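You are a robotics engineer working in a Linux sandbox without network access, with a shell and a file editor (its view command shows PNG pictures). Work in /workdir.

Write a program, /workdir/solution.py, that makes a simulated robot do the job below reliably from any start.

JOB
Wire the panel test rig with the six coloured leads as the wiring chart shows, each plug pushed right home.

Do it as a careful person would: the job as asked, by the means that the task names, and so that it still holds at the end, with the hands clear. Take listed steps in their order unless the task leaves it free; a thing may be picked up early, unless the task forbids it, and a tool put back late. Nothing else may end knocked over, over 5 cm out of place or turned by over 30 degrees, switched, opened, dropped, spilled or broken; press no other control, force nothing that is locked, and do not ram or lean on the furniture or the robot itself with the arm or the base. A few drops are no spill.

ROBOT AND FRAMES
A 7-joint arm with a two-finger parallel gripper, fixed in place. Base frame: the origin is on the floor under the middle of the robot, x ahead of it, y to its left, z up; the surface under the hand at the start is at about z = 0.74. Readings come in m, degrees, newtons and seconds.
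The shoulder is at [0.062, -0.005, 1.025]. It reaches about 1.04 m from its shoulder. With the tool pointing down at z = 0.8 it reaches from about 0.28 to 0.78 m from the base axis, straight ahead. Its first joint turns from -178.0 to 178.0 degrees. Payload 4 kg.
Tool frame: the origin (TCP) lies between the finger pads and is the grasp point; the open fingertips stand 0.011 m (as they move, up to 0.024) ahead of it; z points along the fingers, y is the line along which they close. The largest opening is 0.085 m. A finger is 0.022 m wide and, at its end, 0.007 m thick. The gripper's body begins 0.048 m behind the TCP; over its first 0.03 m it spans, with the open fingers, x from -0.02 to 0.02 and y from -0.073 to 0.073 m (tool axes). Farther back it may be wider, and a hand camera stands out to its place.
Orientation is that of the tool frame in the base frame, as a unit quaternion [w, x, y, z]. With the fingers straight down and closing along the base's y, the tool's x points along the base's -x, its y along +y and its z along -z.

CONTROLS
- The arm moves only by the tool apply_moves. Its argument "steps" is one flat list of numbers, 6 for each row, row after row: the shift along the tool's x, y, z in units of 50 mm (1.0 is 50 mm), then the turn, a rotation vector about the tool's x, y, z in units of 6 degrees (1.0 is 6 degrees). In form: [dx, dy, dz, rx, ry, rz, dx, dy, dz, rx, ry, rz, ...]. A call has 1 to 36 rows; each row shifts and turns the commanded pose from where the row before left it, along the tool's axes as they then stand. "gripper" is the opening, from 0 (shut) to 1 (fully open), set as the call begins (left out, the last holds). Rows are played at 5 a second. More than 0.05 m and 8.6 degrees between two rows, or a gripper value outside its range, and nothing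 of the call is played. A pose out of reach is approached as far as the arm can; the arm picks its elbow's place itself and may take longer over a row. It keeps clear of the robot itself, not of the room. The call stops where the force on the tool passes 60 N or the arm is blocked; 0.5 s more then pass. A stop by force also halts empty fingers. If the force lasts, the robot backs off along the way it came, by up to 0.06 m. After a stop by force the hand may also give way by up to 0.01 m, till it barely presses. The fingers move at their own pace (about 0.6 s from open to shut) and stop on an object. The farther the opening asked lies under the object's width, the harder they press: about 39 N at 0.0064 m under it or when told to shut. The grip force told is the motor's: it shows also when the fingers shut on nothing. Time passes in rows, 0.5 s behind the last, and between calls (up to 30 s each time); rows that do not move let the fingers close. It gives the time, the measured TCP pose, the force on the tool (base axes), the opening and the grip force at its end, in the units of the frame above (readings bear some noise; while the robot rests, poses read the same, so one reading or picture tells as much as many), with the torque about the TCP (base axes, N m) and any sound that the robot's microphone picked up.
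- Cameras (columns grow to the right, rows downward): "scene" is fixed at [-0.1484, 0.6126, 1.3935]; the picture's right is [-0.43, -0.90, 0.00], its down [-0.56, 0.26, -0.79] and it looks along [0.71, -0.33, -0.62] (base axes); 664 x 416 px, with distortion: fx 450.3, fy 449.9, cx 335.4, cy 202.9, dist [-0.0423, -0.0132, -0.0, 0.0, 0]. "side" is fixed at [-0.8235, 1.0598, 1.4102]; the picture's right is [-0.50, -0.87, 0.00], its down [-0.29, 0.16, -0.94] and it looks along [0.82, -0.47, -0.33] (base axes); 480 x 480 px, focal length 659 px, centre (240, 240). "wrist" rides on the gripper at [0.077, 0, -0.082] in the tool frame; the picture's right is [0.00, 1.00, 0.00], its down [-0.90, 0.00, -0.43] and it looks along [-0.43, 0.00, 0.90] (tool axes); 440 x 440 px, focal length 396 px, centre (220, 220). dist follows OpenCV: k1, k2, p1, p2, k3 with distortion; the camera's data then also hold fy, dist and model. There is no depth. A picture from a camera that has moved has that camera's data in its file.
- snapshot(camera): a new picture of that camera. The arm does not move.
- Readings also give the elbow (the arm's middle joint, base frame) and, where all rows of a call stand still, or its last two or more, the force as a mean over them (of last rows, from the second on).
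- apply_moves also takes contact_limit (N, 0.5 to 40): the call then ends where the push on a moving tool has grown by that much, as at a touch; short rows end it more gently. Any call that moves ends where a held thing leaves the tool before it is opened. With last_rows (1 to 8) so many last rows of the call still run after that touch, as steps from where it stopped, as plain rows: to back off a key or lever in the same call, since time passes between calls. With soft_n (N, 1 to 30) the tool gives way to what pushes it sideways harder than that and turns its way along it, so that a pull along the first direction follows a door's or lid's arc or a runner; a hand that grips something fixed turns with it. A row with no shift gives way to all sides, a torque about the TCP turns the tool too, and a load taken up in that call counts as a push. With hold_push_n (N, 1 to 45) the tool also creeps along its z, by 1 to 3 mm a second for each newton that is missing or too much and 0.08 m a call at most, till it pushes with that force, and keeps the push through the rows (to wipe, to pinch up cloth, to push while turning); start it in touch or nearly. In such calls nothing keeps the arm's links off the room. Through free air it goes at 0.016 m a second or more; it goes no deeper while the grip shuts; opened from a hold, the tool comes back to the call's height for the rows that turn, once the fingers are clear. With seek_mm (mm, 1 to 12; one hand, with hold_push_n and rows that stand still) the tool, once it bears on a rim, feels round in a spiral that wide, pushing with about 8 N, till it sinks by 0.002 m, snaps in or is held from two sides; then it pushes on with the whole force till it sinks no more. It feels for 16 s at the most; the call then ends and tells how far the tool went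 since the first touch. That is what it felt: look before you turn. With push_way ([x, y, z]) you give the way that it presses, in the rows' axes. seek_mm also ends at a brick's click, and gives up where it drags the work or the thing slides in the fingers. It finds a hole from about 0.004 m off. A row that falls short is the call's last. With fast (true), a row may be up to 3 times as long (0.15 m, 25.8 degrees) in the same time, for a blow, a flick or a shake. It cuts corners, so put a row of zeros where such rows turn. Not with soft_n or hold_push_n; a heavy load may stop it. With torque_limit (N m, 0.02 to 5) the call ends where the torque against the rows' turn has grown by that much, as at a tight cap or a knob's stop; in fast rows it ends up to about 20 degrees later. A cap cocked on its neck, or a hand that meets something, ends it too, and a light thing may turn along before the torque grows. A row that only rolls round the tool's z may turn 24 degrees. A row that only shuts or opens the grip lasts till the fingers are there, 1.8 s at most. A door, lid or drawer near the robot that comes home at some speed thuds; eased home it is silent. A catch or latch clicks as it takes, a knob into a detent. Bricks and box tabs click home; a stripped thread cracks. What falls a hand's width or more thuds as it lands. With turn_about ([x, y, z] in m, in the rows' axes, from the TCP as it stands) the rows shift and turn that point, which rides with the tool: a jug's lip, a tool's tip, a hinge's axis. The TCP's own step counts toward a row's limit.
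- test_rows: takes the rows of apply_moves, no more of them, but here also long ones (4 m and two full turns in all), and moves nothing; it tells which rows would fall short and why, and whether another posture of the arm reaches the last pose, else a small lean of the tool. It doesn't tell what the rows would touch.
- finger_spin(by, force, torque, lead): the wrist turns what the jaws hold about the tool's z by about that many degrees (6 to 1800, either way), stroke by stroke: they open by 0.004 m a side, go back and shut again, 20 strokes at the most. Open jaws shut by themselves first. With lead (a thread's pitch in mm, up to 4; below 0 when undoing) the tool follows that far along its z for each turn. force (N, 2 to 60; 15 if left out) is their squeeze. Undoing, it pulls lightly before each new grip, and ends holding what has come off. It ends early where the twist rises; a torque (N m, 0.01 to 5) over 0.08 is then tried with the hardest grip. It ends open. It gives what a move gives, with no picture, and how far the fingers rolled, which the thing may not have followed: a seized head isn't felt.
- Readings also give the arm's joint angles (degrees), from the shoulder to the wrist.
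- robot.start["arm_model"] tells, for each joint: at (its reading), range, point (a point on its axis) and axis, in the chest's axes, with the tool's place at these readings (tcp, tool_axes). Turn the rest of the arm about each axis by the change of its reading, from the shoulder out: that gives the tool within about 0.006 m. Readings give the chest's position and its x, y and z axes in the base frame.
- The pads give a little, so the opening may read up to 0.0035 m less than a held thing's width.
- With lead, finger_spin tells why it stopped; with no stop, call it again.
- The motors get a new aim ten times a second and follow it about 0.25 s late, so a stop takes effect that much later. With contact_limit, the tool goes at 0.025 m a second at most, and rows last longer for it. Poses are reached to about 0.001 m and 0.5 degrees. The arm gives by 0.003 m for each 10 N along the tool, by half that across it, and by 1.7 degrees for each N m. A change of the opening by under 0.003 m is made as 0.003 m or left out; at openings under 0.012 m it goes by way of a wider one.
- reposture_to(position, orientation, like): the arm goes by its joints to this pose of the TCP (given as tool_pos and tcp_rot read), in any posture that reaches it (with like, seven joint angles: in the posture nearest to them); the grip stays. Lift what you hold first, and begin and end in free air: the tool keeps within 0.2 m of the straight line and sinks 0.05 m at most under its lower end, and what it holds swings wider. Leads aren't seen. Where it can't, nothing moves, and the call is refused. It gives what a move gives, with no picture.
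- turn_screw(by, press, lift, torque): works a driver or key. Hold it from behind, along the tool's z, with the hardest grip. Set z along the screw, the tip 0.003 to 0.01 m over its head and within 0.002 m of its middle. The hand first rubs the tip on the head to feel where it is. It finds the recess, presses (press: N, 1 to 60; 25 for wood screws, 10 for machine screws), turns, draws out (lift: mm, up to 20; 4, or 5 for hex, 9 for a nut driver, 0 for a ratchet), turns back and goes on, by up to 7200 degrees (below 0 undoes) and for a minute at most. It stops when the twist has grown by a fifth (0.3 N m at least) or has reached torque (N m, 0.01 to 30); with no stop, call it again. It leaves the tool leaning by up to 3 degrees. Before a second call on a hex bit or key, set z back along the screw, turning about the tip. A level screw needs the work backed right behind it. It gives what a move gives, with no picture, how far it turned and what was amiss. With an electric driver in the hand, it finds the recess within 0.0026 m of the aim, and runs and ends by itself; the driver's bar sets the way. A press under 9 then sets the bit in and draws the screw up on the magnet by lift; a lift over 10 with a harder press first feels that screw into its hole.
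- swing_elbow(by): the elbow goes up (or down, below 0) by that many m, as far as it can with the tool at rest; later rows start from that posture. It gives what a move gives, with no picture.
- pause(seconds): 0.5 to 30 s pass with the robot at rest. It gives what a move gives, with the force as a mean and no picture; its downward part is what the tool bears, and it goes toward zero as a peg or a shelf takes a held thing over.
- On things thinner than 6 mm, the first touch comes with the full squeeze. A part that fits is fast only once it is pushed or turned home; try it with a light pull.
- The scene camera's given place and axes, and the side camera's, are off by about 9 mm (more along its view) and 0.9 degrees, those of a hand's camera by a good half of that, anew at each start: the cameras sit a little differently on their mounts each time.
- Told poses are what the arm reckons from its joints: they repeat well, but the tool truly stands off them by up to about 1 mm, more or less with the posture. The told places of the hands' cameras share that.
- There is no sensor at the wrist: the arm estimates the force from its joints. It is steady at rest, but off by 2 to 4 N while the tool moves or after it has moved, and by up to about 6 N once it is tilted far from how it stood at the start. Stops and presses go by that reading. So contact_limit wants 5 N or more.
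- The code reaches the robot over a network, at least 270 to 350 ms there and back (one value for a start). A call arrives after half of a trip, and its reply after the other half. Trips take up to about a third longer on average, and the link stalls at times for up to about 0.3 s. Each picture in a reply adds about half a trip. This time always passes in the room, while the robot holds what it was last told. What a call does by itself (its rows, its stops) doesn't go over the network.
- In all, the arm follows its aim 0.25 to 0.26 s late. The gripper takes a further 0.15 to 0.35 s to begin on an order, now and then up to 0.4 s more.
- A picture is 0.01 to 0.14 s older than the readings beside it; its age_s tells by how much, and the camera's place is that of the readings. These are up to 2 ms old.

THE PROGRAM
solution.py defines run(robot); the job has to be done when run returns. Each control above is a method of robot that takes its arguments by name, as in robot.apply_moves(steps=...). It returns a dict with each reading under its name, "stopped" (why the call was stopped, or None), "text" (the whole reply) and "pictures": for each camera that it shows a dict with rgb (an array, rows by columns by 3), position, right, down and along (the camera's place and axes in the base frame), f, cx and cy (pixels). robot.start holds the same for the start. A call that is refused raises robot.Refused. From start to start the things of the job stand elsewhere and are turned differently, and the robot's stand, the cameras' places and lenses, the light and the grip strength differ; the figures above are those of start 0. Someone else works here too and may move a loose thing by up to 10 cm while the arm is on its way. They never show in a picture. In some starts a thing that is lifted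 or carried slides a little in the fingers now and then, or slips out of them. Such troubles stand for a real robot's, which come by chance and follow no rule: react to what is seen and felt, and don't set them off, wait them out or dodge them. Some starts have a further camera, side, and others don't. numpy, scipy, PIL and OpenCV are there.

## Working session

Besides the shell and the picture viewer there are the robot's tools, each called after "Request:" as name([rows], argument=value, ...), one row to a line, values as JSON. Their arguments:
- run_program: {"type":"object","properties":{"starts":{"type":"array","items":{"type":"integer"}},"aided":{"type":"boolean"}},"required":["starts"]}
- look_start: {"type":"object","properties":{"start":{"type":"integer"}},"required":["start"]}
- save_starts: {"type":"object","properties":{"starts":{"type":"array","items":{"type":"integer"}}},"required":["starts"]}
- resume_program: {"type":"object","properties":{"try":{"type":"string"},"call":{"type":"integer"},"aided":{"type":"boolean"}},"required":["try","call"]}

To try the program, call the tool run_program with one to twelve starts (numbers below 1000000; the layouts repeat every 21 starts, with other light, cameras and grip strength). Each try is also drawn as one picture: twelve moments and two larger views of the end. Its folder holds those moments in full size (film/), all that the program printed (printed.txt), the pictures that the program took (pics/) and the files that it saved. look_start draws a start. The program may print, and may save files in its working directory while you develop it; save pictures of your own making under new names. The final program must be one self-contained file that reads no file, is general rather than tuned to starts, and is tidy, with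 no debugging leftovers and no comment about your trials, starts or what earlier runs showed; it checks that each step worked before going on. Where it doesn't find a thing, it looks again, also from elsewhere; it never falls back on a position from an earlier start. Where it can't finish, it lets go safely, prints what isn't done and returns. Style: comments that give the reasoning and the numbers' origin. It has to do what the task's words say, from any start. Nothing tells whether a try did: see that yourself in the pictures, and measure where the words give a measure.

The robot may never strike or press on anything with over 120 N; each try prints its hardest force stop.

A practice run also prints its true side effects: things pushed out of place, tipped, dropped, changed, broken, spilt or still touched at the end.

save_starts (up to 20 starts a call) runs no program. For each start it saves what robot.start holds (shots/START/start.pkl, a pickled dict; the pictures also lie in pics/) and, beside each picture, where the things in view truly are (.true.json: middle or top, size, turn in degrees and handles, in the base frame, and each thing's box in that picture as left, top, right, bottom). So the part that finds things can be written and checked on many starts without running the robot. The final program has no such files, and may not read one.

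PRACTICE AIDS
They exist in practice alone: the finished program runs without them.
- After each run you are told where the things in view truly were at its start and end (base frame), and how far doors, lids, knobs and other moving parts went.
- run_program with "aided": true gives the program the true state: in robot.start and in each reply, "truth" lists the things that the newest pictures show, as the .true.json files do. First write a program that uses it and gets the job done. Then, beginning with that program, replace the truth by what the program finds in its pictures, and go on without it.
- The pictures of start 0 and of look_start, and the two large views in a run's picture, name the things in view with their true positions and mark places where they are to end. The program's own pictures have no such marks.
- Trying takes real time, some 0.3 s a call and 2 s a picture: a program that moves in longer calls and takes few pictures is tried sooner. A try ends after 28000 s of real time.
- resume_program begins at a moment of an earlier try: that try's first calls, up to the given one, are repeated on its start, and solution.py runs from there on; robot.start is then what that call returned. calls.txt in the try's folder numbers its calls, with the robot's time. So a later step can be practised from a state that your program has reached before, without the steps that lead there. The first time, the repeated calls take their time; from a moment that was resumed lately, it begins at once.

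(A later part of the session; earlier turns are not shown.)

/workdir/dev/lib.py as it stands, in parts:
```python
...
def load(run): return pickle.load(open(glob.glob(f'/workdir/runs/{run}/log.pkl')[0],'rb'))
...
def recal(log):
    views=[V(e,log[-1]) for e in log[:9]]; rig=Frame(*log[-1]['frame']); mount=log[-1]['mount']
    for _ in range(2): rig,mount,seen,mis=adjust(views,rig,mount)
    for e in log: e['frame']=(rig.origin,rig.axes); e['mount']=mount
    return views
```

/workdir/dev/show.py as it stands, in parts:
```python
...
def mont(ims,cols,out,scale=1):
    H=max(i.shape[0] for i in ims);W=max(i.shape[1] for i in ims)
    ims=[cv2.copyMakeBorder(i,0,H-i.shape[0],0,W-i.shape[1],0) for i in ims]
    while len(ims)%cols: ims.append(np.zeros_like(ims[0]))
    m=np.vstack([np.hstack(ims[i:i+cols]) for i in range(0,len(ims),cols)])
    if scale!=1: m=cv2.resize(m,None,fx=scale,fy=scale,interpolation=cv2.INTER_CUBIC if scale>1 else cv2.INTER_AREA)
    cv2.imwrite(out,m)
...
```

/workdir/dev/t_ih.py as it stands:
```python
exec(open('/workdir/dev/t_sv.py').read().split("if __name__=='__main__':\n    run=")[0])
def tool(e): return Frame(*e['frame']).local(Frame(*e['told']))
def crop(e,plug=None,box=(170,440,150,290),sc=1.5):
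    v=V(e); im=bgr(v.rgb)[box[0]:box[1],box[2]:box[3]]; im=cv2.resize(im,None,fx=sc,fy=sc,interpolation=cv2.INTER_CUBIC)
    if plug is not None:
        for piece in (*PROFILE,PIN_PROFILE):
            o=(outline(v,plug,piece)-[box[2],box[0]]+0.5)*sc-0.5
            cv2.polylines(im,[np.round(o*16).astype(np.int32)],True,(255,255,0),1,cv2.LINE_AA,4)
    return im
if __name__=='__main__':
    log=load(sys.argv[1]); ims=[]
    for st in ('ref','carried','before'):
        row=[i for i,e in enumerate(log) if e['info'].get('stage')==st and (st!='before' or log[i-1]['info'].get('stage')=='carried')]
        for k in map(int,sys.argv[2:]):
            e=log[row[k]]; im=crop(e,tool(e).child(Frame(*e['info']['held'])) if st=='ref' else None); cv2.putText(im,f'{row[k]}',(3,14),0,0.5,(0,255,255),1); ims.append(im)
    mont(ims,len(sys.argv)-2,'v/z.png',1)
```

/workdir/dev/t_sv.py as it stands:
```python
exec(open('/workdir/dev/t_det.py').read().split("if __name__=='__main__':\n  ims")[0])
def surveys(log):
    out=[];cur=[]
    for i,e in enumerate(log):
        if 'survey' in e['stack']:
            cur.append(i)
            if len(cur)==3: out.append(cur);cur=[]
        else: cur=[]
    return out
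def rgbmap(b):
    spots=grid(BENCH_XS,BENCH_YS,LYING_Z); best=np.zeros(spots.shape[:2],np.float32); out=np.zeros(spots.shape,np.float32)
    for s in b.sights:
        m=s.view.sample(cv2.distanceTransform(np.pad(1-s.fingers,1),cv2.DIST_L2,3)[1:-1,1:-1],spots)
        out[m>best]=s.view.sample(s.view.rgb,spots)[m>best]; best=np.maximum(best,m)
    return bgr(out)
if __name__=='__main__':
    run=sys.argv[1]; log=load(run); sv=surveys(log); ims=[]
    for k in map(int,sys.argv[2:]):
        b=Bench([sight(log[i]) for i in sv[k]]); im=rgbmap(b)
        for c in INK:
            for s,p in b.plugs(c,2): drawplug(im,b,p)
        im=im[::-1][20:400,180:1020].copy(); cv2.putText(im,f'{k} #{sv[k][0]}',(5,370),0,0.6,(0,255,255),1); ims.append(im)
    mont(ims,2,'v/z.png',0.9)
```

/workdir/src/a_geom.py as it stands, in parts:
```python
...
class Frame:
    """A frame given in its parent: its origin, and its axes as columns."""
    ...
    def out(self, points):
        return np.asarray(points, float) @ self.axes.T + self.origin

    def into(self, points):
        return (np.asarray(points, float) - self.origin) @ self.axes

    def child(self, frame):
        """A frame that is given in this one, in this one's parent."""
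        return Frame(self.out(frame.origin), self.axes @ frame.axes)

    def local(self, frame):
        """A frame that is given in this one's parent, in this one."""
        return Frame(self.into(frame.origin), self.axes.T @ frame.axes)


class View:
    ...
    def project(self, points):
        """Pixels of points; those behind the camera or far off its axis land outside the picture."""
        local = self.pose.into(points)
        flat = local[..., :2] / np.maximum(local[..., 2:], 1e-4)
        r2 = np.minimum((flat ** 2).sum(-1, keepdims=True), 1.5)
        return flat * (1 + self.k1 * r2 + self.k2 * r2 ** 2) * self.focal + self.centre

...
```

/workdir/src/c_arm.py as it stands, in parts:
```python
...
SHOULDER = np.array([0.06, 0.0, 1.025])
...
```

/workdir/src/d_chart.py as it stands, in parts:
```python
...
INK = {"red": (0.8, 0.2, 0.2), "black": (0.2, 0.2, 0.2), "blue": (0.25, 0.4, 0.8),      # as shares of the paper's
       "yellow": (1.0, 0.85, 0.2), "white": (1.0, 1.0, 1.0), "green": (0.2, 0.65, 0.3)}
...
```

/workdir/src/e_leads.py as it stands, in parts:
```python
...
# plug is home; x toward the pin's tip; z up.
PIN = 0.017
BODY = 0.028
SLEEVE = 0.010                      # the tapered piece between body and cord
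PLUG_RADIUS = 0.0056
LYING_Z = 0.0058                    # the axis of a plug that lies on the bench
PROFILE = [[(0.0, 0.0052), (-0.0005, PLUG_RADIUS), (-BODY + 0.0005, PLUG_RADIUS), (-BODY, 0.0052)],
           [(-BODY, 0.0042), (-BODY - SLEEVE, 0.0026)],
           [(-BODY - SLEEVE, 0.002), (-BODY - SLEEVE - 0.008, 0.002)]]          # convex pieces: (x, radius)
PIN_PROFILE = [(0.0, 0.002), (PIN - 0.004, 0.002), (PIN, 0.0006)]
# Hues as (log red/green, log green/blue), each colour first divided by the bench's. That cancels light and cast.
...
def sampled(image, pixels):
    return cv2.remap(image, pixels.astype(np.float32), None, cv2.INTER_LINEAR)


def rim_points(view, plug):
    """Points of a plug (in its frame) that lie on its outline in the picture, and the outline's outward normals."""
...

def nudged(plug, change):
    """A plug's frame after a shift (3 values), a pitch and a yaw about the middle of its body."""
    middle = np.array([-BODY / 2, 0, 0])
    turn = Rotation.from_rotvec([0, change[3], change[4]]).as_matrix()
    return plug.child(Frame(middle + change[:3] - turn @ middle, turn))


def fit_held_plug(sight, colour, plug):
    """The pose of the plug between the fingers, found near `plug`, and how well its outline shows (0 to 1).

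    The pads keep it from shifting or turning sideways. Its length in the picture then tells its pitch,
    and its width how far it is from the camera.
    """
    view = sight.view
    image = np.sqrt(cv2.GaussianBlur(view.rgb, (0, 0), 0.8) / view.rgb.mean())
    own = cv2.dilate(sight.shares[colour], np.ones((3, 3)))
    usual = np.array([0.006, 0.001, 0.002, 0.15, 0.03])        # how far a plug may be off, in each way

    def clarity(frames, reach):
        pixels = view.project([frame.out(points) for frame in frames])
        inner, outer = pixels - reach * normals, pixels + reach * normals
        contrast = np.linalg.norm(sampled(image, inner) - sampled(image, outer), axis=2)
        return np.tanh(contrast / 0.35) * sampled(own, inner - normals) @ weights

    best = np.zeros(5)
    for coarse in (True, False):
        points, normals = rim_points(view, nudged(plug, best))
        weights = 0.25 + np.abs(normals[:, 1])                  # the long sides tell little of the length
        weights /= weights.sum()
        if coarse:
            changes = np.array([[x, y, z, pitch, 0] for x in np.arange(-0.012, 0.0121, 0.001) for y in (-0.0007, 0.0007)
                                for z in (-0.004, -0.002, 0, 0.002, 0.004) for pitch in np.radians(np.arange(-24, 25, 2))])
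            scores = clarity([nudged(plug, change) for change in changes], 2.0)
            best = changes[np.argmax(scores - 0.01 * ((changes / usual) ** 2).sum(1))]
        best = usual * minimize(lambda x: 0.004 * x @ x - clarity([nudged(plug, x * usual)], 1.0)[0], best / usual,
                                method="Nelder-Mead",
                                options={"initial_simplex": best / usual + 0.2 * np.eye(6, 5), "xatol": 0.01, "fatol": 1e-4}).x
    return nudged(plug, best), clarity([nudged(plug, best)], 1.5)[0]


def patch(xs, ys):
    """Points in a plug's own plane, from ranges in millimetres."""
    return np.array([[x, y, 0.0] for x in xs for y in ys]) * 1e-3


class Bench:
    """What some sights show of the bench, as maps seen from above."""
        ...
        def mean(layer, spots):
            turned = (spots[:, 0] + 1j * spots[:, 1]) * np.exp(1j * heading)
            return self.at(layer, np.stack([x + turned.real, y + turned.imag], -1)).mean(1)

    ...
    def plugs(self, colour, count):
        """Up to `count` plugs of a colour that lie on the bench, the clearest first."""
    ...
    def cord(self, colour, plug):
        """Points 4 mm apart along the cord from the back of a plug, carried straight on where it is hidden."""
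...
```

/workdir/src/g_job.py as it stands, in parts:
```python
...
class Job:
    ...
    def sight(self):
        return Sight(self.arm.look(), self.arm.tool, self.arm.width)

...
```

```bash
cd /workdir && python - <<'EOF'
s=open('src/e_leads.py').read()
old=s[s.index("PIN = 0.017"):s.index("PIN_PROFILE")]
new='''PIN = 0.017
BODY = 0.028
SLEEVE = 0.0103                     # the tapered piece between body and cord
PLUG_RADIUS = 0.0059
LYING_Z = 0.0059                    # the axis of a plug that lies on the bench
PROFILE = [[(0.0, 0.0056), (-0.0004, PLUG_RADIUS), (-BODY + 0.0004, PLUG_RADIUS), (-BODY, 0.0056)],
           [(-BODY, 0.0043), (-BODY - SLEEVE, 0.0028)],
           [(-BODY - SLEEVE, 0.0022), (-BODY - SLEEVE - 0.008, 0.0022)]]        # convex pieces: (x, radius)
'''
s=s.replace(old,new)
old=s[s.index("def nudged("):s.index("def patch(")]
new='''def nudged(plug, change):
    """A plug's frame after a shift (3 values), a pitch and a yaw about the middle of its body."""
    middle = np.array([-BODY / 2, 0, 0])
    turn = Rotation.from_rotvec([0, change[3], change[4]]).as_matrix()
    return plug.child(Frame(middle + change[:3] - turn @ middle, turn))


def fit_outline(sight, colour, plug, held):
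    """The pose near `plug` whose outline lies on the edges in the picture, and how clear those are (0 to 1).

    Between the pads a plug can slide and pitch: its length in the picture tells its pitch, and its width how far
    it is from the camera. On the bench it can only shift and turn.
    """
    view = sight.view
    image = np.sqrt(cv2.GaussianBlur(view.rgb, (0, 0), 0.8) / view.rgb.mean())
    own = cv2.dilate(sight.shares[colour], np.ones((3, 3)))
    if held:
        usual = np.array([0.006, 0.001, 0.002, 0.15, 0.03])                 # how far off `plug` may be, in each way
        ranges = np.arange(-12, 13) * 0.001, (-0.0007, 0.0007), np.arange(-2, 3) * 0.002, np.arange(-12, 13) * 0.035, 0
    else:
        usual = np.array([0.004, 0.002, 0.0002, 0.01, 0.1])
        ranges = np.arange(-6, 7) * 0.001, np.arange(-2, 3) * 0.0007, 0, 0, np.arange(-2, 3) * 0.03
    changes = np.stack(np.meshgrid(*ranges), -1).reshape(-1, 5)

    def clarity(changes, reach):
        pixels = view.project([nudged(plug, change).out(points) for change in changes])
        inner, outer = pixels - reach * normals, pixels + reach * normals
        contrast = np.linalg.norm(sampled(image, inner) - sampled(image, outer), axis=2)
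        return np.tanh(contrast / 0.35) * sampled(own, inner - normals) @ weights

    best = np.zeros(5)
    for rough in (True, False):
        points, normals = rim_points(view, nudged(plug, best))
        weights = 0.25 + np.abs(normals[:, 1])                              # the long sides tell little of the length
        if held:
            weights *= ~((np.abs(points[:, 1]) > 0.005) & (points[:, 0] > 0.001 - BODY))      # and sink into the pads
        weights /= weights.sum()
        if rough:
            best = changes[np.argmax(clarity(changes, 2.0) - 0.01 * ((changes / usual) ** 2).sum(1))]
        best = usual * minimize(lambda x: 0.01 * x @ x - clarity([x * usual], 1.0)[0], best / usual, method="Nelder-Mead",
                                options={"initial_simplex": best / usual + 0.2 * np.eye(6, 5), "xatol": 0.01}).x
    return nudged(plug, best), clarity([best], 1.5)[0]


'''
s=s.replace(old,new)
open('src/e_leads.py','w').write(s)
EOF
cat > dev/t_fit.py <<'EOF'
exec(open('/workdir/dev/t_ih.py').read().split("if __name__=='__main__':\n    log=load(sys.argv[1]); ims=[]\n    for st")[0])
def desc(p0,p):
    d=p0.local(p); return np.round(d.out([-0.014,0,0])*1e3+[14,0,0],1), np.round(np.degrees(Rotation.from_matrix(d.axes).as_rotvec()[1:]),1), np.round(d.out([PIN,0,0])[1:]*1e3,1)
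if __name__=='__main__':
  ims=[]
  for run in sys.argv[1:]:
    log=load(run)
    for i,e in enumerate(log):
        if e['info'].get('stage')=='ref':
            c=e['info']['colour']; out=f"{run[9:]} {i} {c:6s}"; p0=tool(e).child(Frame(*e['info']['held']))
            pa,sa=fit_outline(sight(log[i-2]),c,p0,False); pb,sb=fit_outline(sight(log[i-1]),c,p0,False)
            out+=' %.1f %.2f %.1f %.2f'%(p0.into(pa.origin)[0]*1e3,sa,p0.into(pb.origin)[0]*1e3,sb)
            held=tool(e).local(p0.child(Frame([p0.into(pb.origin)[0],0,0.0001],np.eye(3))))
            for j in (i+1,):
                e=log[j]; p0=tool(e).child(held); t=time.time(); p,sc=fit_outline(sight(e),c,p0,True)
                out+=' | %s %s tip%s %.2f'%(*desc(p0,p),sc)
            print(out)
EOF
python dev/t_fit.py 009_start27 009_start4 009_start2
```

```text
27 16 red    -1.0 0.67 -1.5 0.66 | [ 2.5 -0.2 -2. ] [-0.8  0.1] tip[-0.1 -1.6] 0.85
27 26 red    -1.0 0.68 -1.7 0.66 | [0.6 0.1 0.2] [ 2.2 -0.4] tip[-0.1 -1. ] 0.86
27 36 black  -1.9 0.78 -2.2 0.78 | [0.3 0.2 0.3] [ 2.4 -0.2] tip[ 0.1 -1. ] 0.87
27 46 green  -2.0 0.63 -2.3 0.62 | [ 0.6 -0.  -0.2] [ 1. -0.] tip[-0.1 -0.7] 0.83
27 68 green  -1.5 0.62 -1.8 0.59 | [-0.6  0.3  0.3] [ 2.2 -0.1] tip[ 0.2 -0.9] 0.81
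27 78 blue   -2.4 0.73 -2.8 0.67 | [-0.3  0.1  0.8] [ 1.5 -0.3] tip[-0.1  0. ] 0.85
27 88 black  -4.6 0.53 -4.6 0.60 | [3.8 0.2 0.2] [ 8.3 -0.4] tip[-0.1 -4.3] 0.81
27 101 blue   -2.7 0.72 -3.0 0.68 | [ 0.2  0.3 -0.1] [ 0.7 -0. ] tip[ 0.3 -0.5] 0.88
27 111 yellow -1.3 0.87 -1.7 0.72 | [0.9 0.4 0.2] [4.  0.4] tip[ 0.6 -2. ] 0.83
27 121 white  0.3 0.95 0.2 0.77 | [-0.5  0.1 -0.3] [-0.3  0.4] tip[ 0.3 -0.1] 0.80
27 131 yellow -1.9 0.86 -2.2 0.78 | [0.2 0.4 0.3] [ 1.5 -0.2] tip[ 0.3 -0.6] 0.74
4 16 red    -2.6 0.69 -2.8 0.68 | [ 2.4 -0.7 -1.5] [-1.6 -0.4] tip[-1.  -0.6] 0.87
4 26 blue   -4.2 0.74 -4.1 0.75 | [ 0.1 -0.6 -0.1] [0.4 0.2] tip[-0.5 -0.3] 0.85
4 36 black  -3.6 0.79 -3.0 0.81 | [ 0.4 -0.8 -0.3] [0.5 0.2] tip[-0.7 -0.5] 0.92
4 46 red    -2.0 0.70 -2.4 0.72 | [ 1.6 -1.2 -1.4] [-0.   0.3] tip[-1.1 -1.4] 0.88
4 56 black  -2.7 0.79 -2.5 0.80 | [ 3.1 -0.7 -1.8] [-0.9  0.3] tip[-0.6 -1.3] 0.89
4 66 green  -2.9 0.63 -2.9 0.66 | [ 0.5 -0.7  0.1] [ 1.  -0.2] tip[-0.8 -0.4] 0.74
4 76 white  -2.0 0.96 -2.0 0.86 | [-0.8 -1.2  0.2] [ 1.2 -0.2] tip[-1.3 -0.5] 0.83
4 86 yellow -1.4 0.87 -2.3 0.70 | [ 0.4 -0.9  0.2] [ 0.7 -0.3] tip[-1.1 -0.2] 0.81
4 96 white  -2.8 0.94 -3.5 0.90 | [-2.6 -0.5  1.9] [ 2.6 -0.4] tip[-0.7  0.5] 0.74
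4 116 yellow 5.7 0.86 5.5 0.74 | [ 2.1 -0.8 -1.7] [-1.7  0.2] tip[-0.7 -0.8] 0.77
4 129 green  -2.9 0.64 -3.0 0.61 | [ 0.7 -0.4 -0.3] [ 0.8 -0.1] tip[-0.5 -0.7] 0.81
4 139 blue   -2.3 0.74 -3.2 0.74 | [ 1.3 -0.7  0. ] [0.8 0.2] tip[-0.6 -0.4] 0.77
4 154 yellow -2.6 0.76 -2.8 0.69 | [ 0.4 -1.   0. ] [0.6 0. ] tip[-1.  -0.3] 0.80
2 16 black  -2.3 0.81 -2.6 0.77 | [ 2.9  0.4 -1.9] [-1.1 -0.4] tip[ 0.2 -1.3] 0.92
2 26 red    -1.5 0.72 -1.9 0.73 | [ 0.7  0.5 -0.2] [ 1.2 -0.3] tip[ 0.4 -0.8] 0.90
2 36 red    -2.5 0.72 -2.4 0.71 | [-0.4  0.3  0.4] [ 1.8 -0.4] tip[ 0.1 -0.5] 0.89
2 46 blue   -3.8 0.75 -4.3 0.70 | [0.8 0.6 0.1] [3.3 0. ] tip[ 0.6 -1.7] 0.90
2 56 white  -4.6 0.95 -4.5 0.93 | [-0.4  0.5  0.3] [-0.  0.] tip[0.5 0.3] 0.70
2 66 yellow -1.7 0.90 -2.2 0.72 | [0.3 0.4 0.4] [ 1.9 -0.1] tip[ 0.4 -0.6] 0.80
2 76 green  -2.4 0.66 -2.6 0.62 | [-0.1  0.5  0.1] [ 1.9 -0.1] tip[ 0.5 -0.9] 0.86
2 86 yellow -2.9 0.89 -3.0 0.72 | [-0.1  0.5  0.4] [2.8 0.3] tip[ 0.6 -1.1] 0.77
```

```bash
cd /workdir && sed -n '/=== take red \[139/,/found 11/p' runs/009_start4/printed.txt | cut -c1-200 | tail -16; sed -n '/=== take yellow \[ 404/,/found 2 of 4/p' runs/009_start27/printed.txt | cut -c1-250 | tail -18; ls runs/009_start4 | head -20; tail -5 runs/009_start4/calls.txt | cut -c1-300
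cat > dev/t_end.py <<'EOF'
exec(open('/workdir/dev/t_ih.py').read().split("if __name__=='__main__':\n    log=load(sys.argv[1]); ims=[]\n    for st")[0])
log=load('009_start4'); fr=Frame(*log[-1]['frame'])
for p in ([0.396,0.504,0.782],[0.491,0.406,0.782],[0.426,0.472,0.782],[0.521,0.379,0.782],[0.548,0.35,0.782],[0.716,0.183,0.782],[0.577,0.323,0.782],[0.683,0.212,0.782],[0.605,0.293,0.782],[0.801,0.099,0.782]): print(fr.into(p)*1e3)
b=Bench([sight(log[i]) for i in (11,12,13)])
for c in INK:
    for s,p in b.plugs(c,2):
        q=b.cord(c,p); print(c,len(q),q[-1].round(3),end='; ')
ims=[crop(log[i],None,(150,440,120,320),1.2) for i,e in enumerate(log) if e['info'].get('stage')=='released'][:12]
log=load('009_start27'); ims=[ims[k] for k in (0,1,2,6,11)]+[crop(log[115],None,(150,440,120,320),1.2)]
mont(ims,6,'v/z.png',1)
EOF
python dev/t_end.py
```

```text
   [  66.2 #18] insert/go p[137.1 -41.8  62.2] F[-0.9  1.5 -1. ] w12.1 q[16, 50, -44, 97, -122, -39, -44] 
   [  67.5 #18] insert/go p[137.6 -41.9  63.3] F[-1.7  1.  -1. ] w12.1 q[16, 50, -44, 97, -122, -39, -43] 
   [  70.4 #19] wire/insert/press p[136.  -25.4  62.9] F[-2.1 -6.5  0. ] w12.1 q[16, 52, -45, 93, -123, -42, -41] 
depth -3.3757695332643882
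   [  73.8 #20] wire/insert/press p[136.  -19.6  61. ] F[ -2.  -24.3   4.5] w12.1 q[17, 54, -46, 89, -125, -45, -39] 
   [  76.8 #20] wire/insert/press p[135.8 -16.   61.1] F[ -1.5 -32.    6. ] w12.1 q[17, 54, -46, 88, -125, -46, -38] 
   [  79.6 #20] wire/insert/press p[135.8 -15.7  61.3] F[ -3.2 -36.2   8.5] w12.1 q[17, 55, -46, 87, -126, -47, -37] 
snap [] [135.8248   5.3111  38.5689]
   [  81.5 #20] wire/insert/press p[135.9 -16.5  60.7] F[-3.  -2.3 -3.9] w12.1 q[17, 53, -45, 90, -124, -43, -40] 
   [  84.0 #20] wire/insert/grip p[135.9 -16.5  60.9] F[-0.6  0.6 -2. ] w18.9 q[17, 54, -45, 90, -124, -44, -39] 
   [  86.0 #21] insert/go p[137.4 -21.9  92.7] F[-0.8  0.5 -2.1] w18.9 q[15, 50, -48, 91, -126, -45, -38] 
   [  87.1 #21] survey/go p[137.6 -21.6 119.7] F[-1.7  0.6 -2.2] w18.9 q[14, 48, -50, 89, -129, -49, -36] 
   [  89.5 #21] survey/go p[  18.  -213.1  253.7] F[-0.3  0.1 -1.7] w18.9 q[16, 28, -64, 96, -152, -72, -41] 
   [  93.0 #22] survey/go p[ 279.4 -212.8  253.8] F[-1.2  1.1 -0.9] w18.9 q[-19, 33, -67, 92, -148, -75, -7] 
   [  95.8 #23] survey/go p[ 539.5 -214.3  253. ] F[-1.9  0.4 -1. ] w18.9 q[-25, 50, -59, 58, -138, -90, 22] 
found 11 of 11
   [ 445.9 #111] wire/pick/grip p[ 401.6 -154.    30.6] F[-0.6 -0.3  3.6] w12.0 q[-22, 55, -44, 95, -129, -34, -5] 
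   [ 449.6 #112] insert/go p[ 263.5 -104.7   72.7] F[ 7.7  3.  -1.8] w11.5 q[-7, 48, -45, 101, -129, -34, -18] 
   [ 452.0 #113] insert/go p[254.1 -43.2  65.2] F[ 4.  -0.4 -1.5] w11.5 q[-1, 53, -45, 89, -131, -40, -16] 
   [ 453.2 #113] insert/go p[255.9 -41.8  65.8] F[ 2.8  0.8 -0.8] w11.5 q[-1, 53, -45, 89, -131, -41, -16] 
   [ 456.1 #114] wire/insert/press p[257.  -31.1  66.3] F[ 3.  -7.6  0.8] w11.5 q[0, 55, -45, 86, -131, -43, -15] 
depth -9.882584460526676
   [ 459.5 #115] wire/insert/press p[257.  -22.2  64.1] F[  1.6 -24.7   5. ] w12.0 q[1, 56, -45, 82, -132, -46, -13] 
   [ 462.4 #115] wire/insert/press p[257.  -18.3  63.9] F[ -0.5 -28.4   8. ] w11.5 q[1, 57, -46, 80, -133, -49, -13] 
   [ 465.7 #115] wire/insert/press p[257.2 -18.6  64.8] F[ 0.6 -6.2  2.2] w11.5 q[3, 58, -46, 76, -134, -54, -11] ['stops so far: 1', 'stopped in row 10: the arm was blocked; the commanded pose is now the measured one']
snap [] [257.1917  -0.0011  37.7945]
   [ 467.6 #115] wire/insert/press p[257.3 -18.7  64.8] F[ 0.5 -4.5  2.6] w11.5 q[3, 58, -46, 76, -134, -54, -11] ['stops so far: 1']
   [ 470.0 #115] wire/insert/grip p[257.6 -18.8  64.9] F[ 0.9 -1.1 -0.3] w18.4 q[3, 58, -46, 76, -134, -54, -11] ['stops so far: 1']
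   [ 471.8 #116] insert/go p[257.9 -23.4  93.5] F[ 0.6 -0.1 -0.5] w18.4 q[2, 56, -47, 76, -135, -56, -10] ['stops so far: 1']
   [ 473.0 #116] survey/go p[258.9 -23.2 120. ] F[ 2.3 -0.8 -1.1] w18.9 q[1, 54, -49, 75, -137, -59, -9] ['stops so far: 1']
   [ 475.8 #116] survey/go p[  17.2 -212.   254.2] F[-0.5 -0.1 -0.3] w18.9 q[9, 26, -61, 97, -155, -70, -32] ['stops so far: 1']
   [ 479.3 #117] survey/go p[ 278.9 -211.9  254. ] F[-0.6 -1.1 -1.3] w18.9 q[-20, 33, -59, 88, -150, -74, 1] ['stops so far: 1']
   [ 482.1 #118] survey/go p[ 539.1 -213.1  252.9] F[-1.   0.1 -0.7] w18.9 q[-22, 53, -52, 47, -140, -93, 31] ['stops so far: 1']
found 2 of 4
calls.txt
film
film.png
log.pkl
pics
printed.txt
solution.py
414 658.9 s snapshot
415 661.3 s apply_moves
416 661.7 s snapshot
417 664.9 s apply_moves
418 665.3 s snapshot
[ -0.4741 -10.6165  41.5112]
[135.9986 -12.6692  41.5112]
[ 43.3672 -12.0087  41.5112]
[176.3026 -10.5277  41.5112]
[215.9013 -11.922   41.5112]
[452.7817 -11.0959  41.5112]
[255.4985 -10.4879  41.5112]
[408.9425 -13.9464  41.5112]
[296.5114 -11.8815  41.5112]
[572.2823 -10.3288  41.5112]
red 17 [ 0.154 -0.161  0.006]; red 100 [ 0.145 -0.099  0.006]; black 38 [-0.077 -0.305  0.006]; black 32 [-0.004 -0.302  0.006]; blue 40 [ 0.264 -0.302  0.006]; blue 42 [ 0.207 -0.304  0.006]; yellow 100 [ 0.487 -0.094  0.006]; yellow 100 [ 0.422 -0.107  0.006]; white 49 [ 0.475 -0.305  0.006]; white 39 [ 0.521 -0.304  0.006]; green 100 [ 0.313 -0.104  0.006]; green 100 [ 0.378 -0.091  0.006]; 
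```

View /workdir/v/z.png

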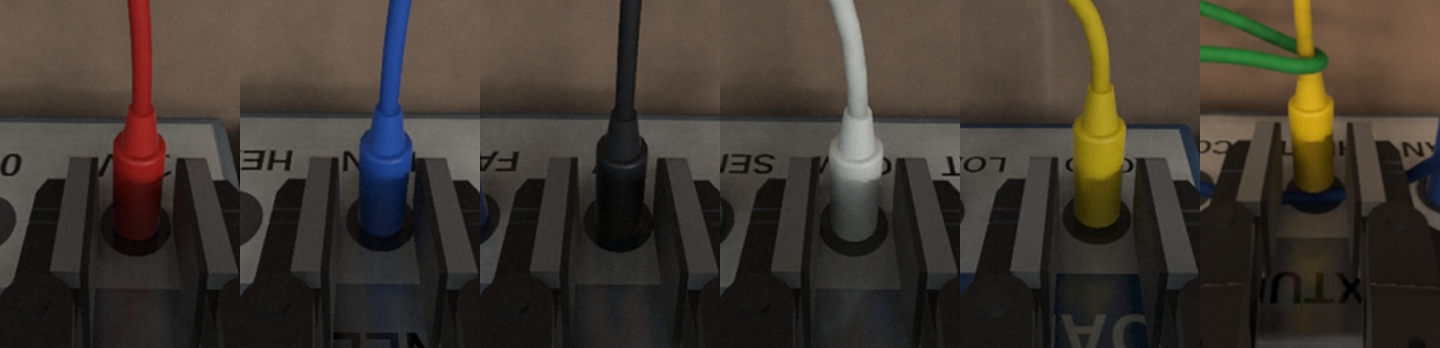

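```bash
cd /workdir && python - <<'EOF'
import pickle,numpy as np
for s in range(0,40,1):
    d=pickle.load(open(f'shots/{s}/start.pkl','rb')); w=d['pictures']['wrist']
    print(s,round(w['f']),'D' if 'dist' in w else '',w['rgb'].shape[:2],end=' | ')
print(d.keys(), [ (j['range']) for j in d['arm_model']['joints']] if 'joints' in d['arm_model'] else d['arm_model'])
EOF
cat > dev/t_len.py <<'EOF'
exec(open('/workdir/dev/t_ih.py').read().split("if __name__=='__main__':\n    log=load(sys.argv[1]); ims=[]\n    for st")[0])
for run in ('008_start27','008_start2'):
  log=load(run); recal(log); b=Bench([sight(e) for e in log[11:15]])
  for c in INK:
    ps=[p for s,p in b.plugs(c,2)]; q=b.cord(c,ps[0]); e=ps[1].out([-BODY-SLEEVE,0,0]); d=np.linalg.norm(q[-1]-e); print(c,len(q),round(0.004*(len(q)-1)+d,3),end='; ')
  print(Frame(*log[-1]['frame']).into(SHOULDER))
EOF
python dev/t_len.py
```

```text
0 396  (440, 440) | 1 396  (440, 440) | 2 396  (440, 440) | 3 396  (440, 440) | 4 396  (440, 440) | 5 396  (440, 440) | 6 396  (440, 440) | 7 396  (440, 440) | 8 396  (440, 440) | 9 396  (440, 440) | 10 396  (440, 440) | 11 396  (440, 440) | 12 396  (440, 440) | 13 396  (440, 440) | 14 396  (440, 440) | 15 396  (440, 440) | 16 396  (440, 440) | 17 396  (440, 440) | 18 396  (440, 440) | 19 396  (440, 440) | 20 396  (440, 440) | 21 396  (440, 440) | 22 396  (440, 440) | 23 396  (440, 440) | 24 396  (440, 440) | 25 396  (440, 440) | 26 396  (440, 440) | 27 396  (440, 440) | 28 396  (440, 440) | 29 396  (440, 440) | 30 396  (440, 440) | 31 396  (440, 440) | 32 396  (440, 440) | 33 396  (440, 440) | 34 396  (440, 440) | 35 396  (440, 440) | 36 396  (440, 440) | 37 396  (440, 440) | 38 396  (440, 440) | 39 396  (440, 440) | dict_keys(['stopped', 'text', 'time_s', 'tool_pos', 'tcp_rot', 'ft_force',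 'ft_torque', 'width', 'finger_force', 'joint angles', 'elbow', 'chest position', 'chest axes', 'pictures', 'arm_model']) {'at': [52.83, 15.95, -0.72, 86.8, 0.19, 77.32, 126.38], 'range': [[-175.0, 175.0], [-126.0, 126.0], [-175.0, 175.0], [2.0, 145.0], [-175.0, 175.0], [-117.0, 117.0], [-175.0, 175.0]], 'point': [[0.06, 0.0, -0.1284], [0.0643, -0.0032, 0.0], [0.1043, 0.039, 0.2023], [0.1341, 0.0888, 0.4046], [0.2497, 0.2561, 0.3586], [0.3109, 0.3394, 0.3352], [0.3106, 0.3393, 0.1678]], 'axis': [[0.0, 0.0, 1.0], [-0.7968, 0.6042, 0.0], [-0.166, -0.2189, -0.9615], [-0.804, 0.5946, 0.0034], [-0.5793, -0.7847, 0.2207], [-0.8045, 0.594, 0.0001], [0.0008, 0.0009, 1.0]], 'slides': [False, False, False, False, False, False, False], 'tcp': [0.3105, 0.3392, 0.0257], 'tool_axes': [[-1.0, 0.0011, 0.0008], [0.0011, 1.0, -0.0009], [-0.0008, -0.0009, -1.0]]}
red 100 0.402; black 31 0.257; blue 100 0.399; yellow 30 0.251; white 100 0.399; green 100 0.401; [ 0.0697 -0.6045  0.2851]
red 100 0.398; black 100 0.402; blue 38 0.311; yellow 100 0.402; white 36 0.294; green 100 0.401; [ 0.0271 -0.4867  0.2858]
```

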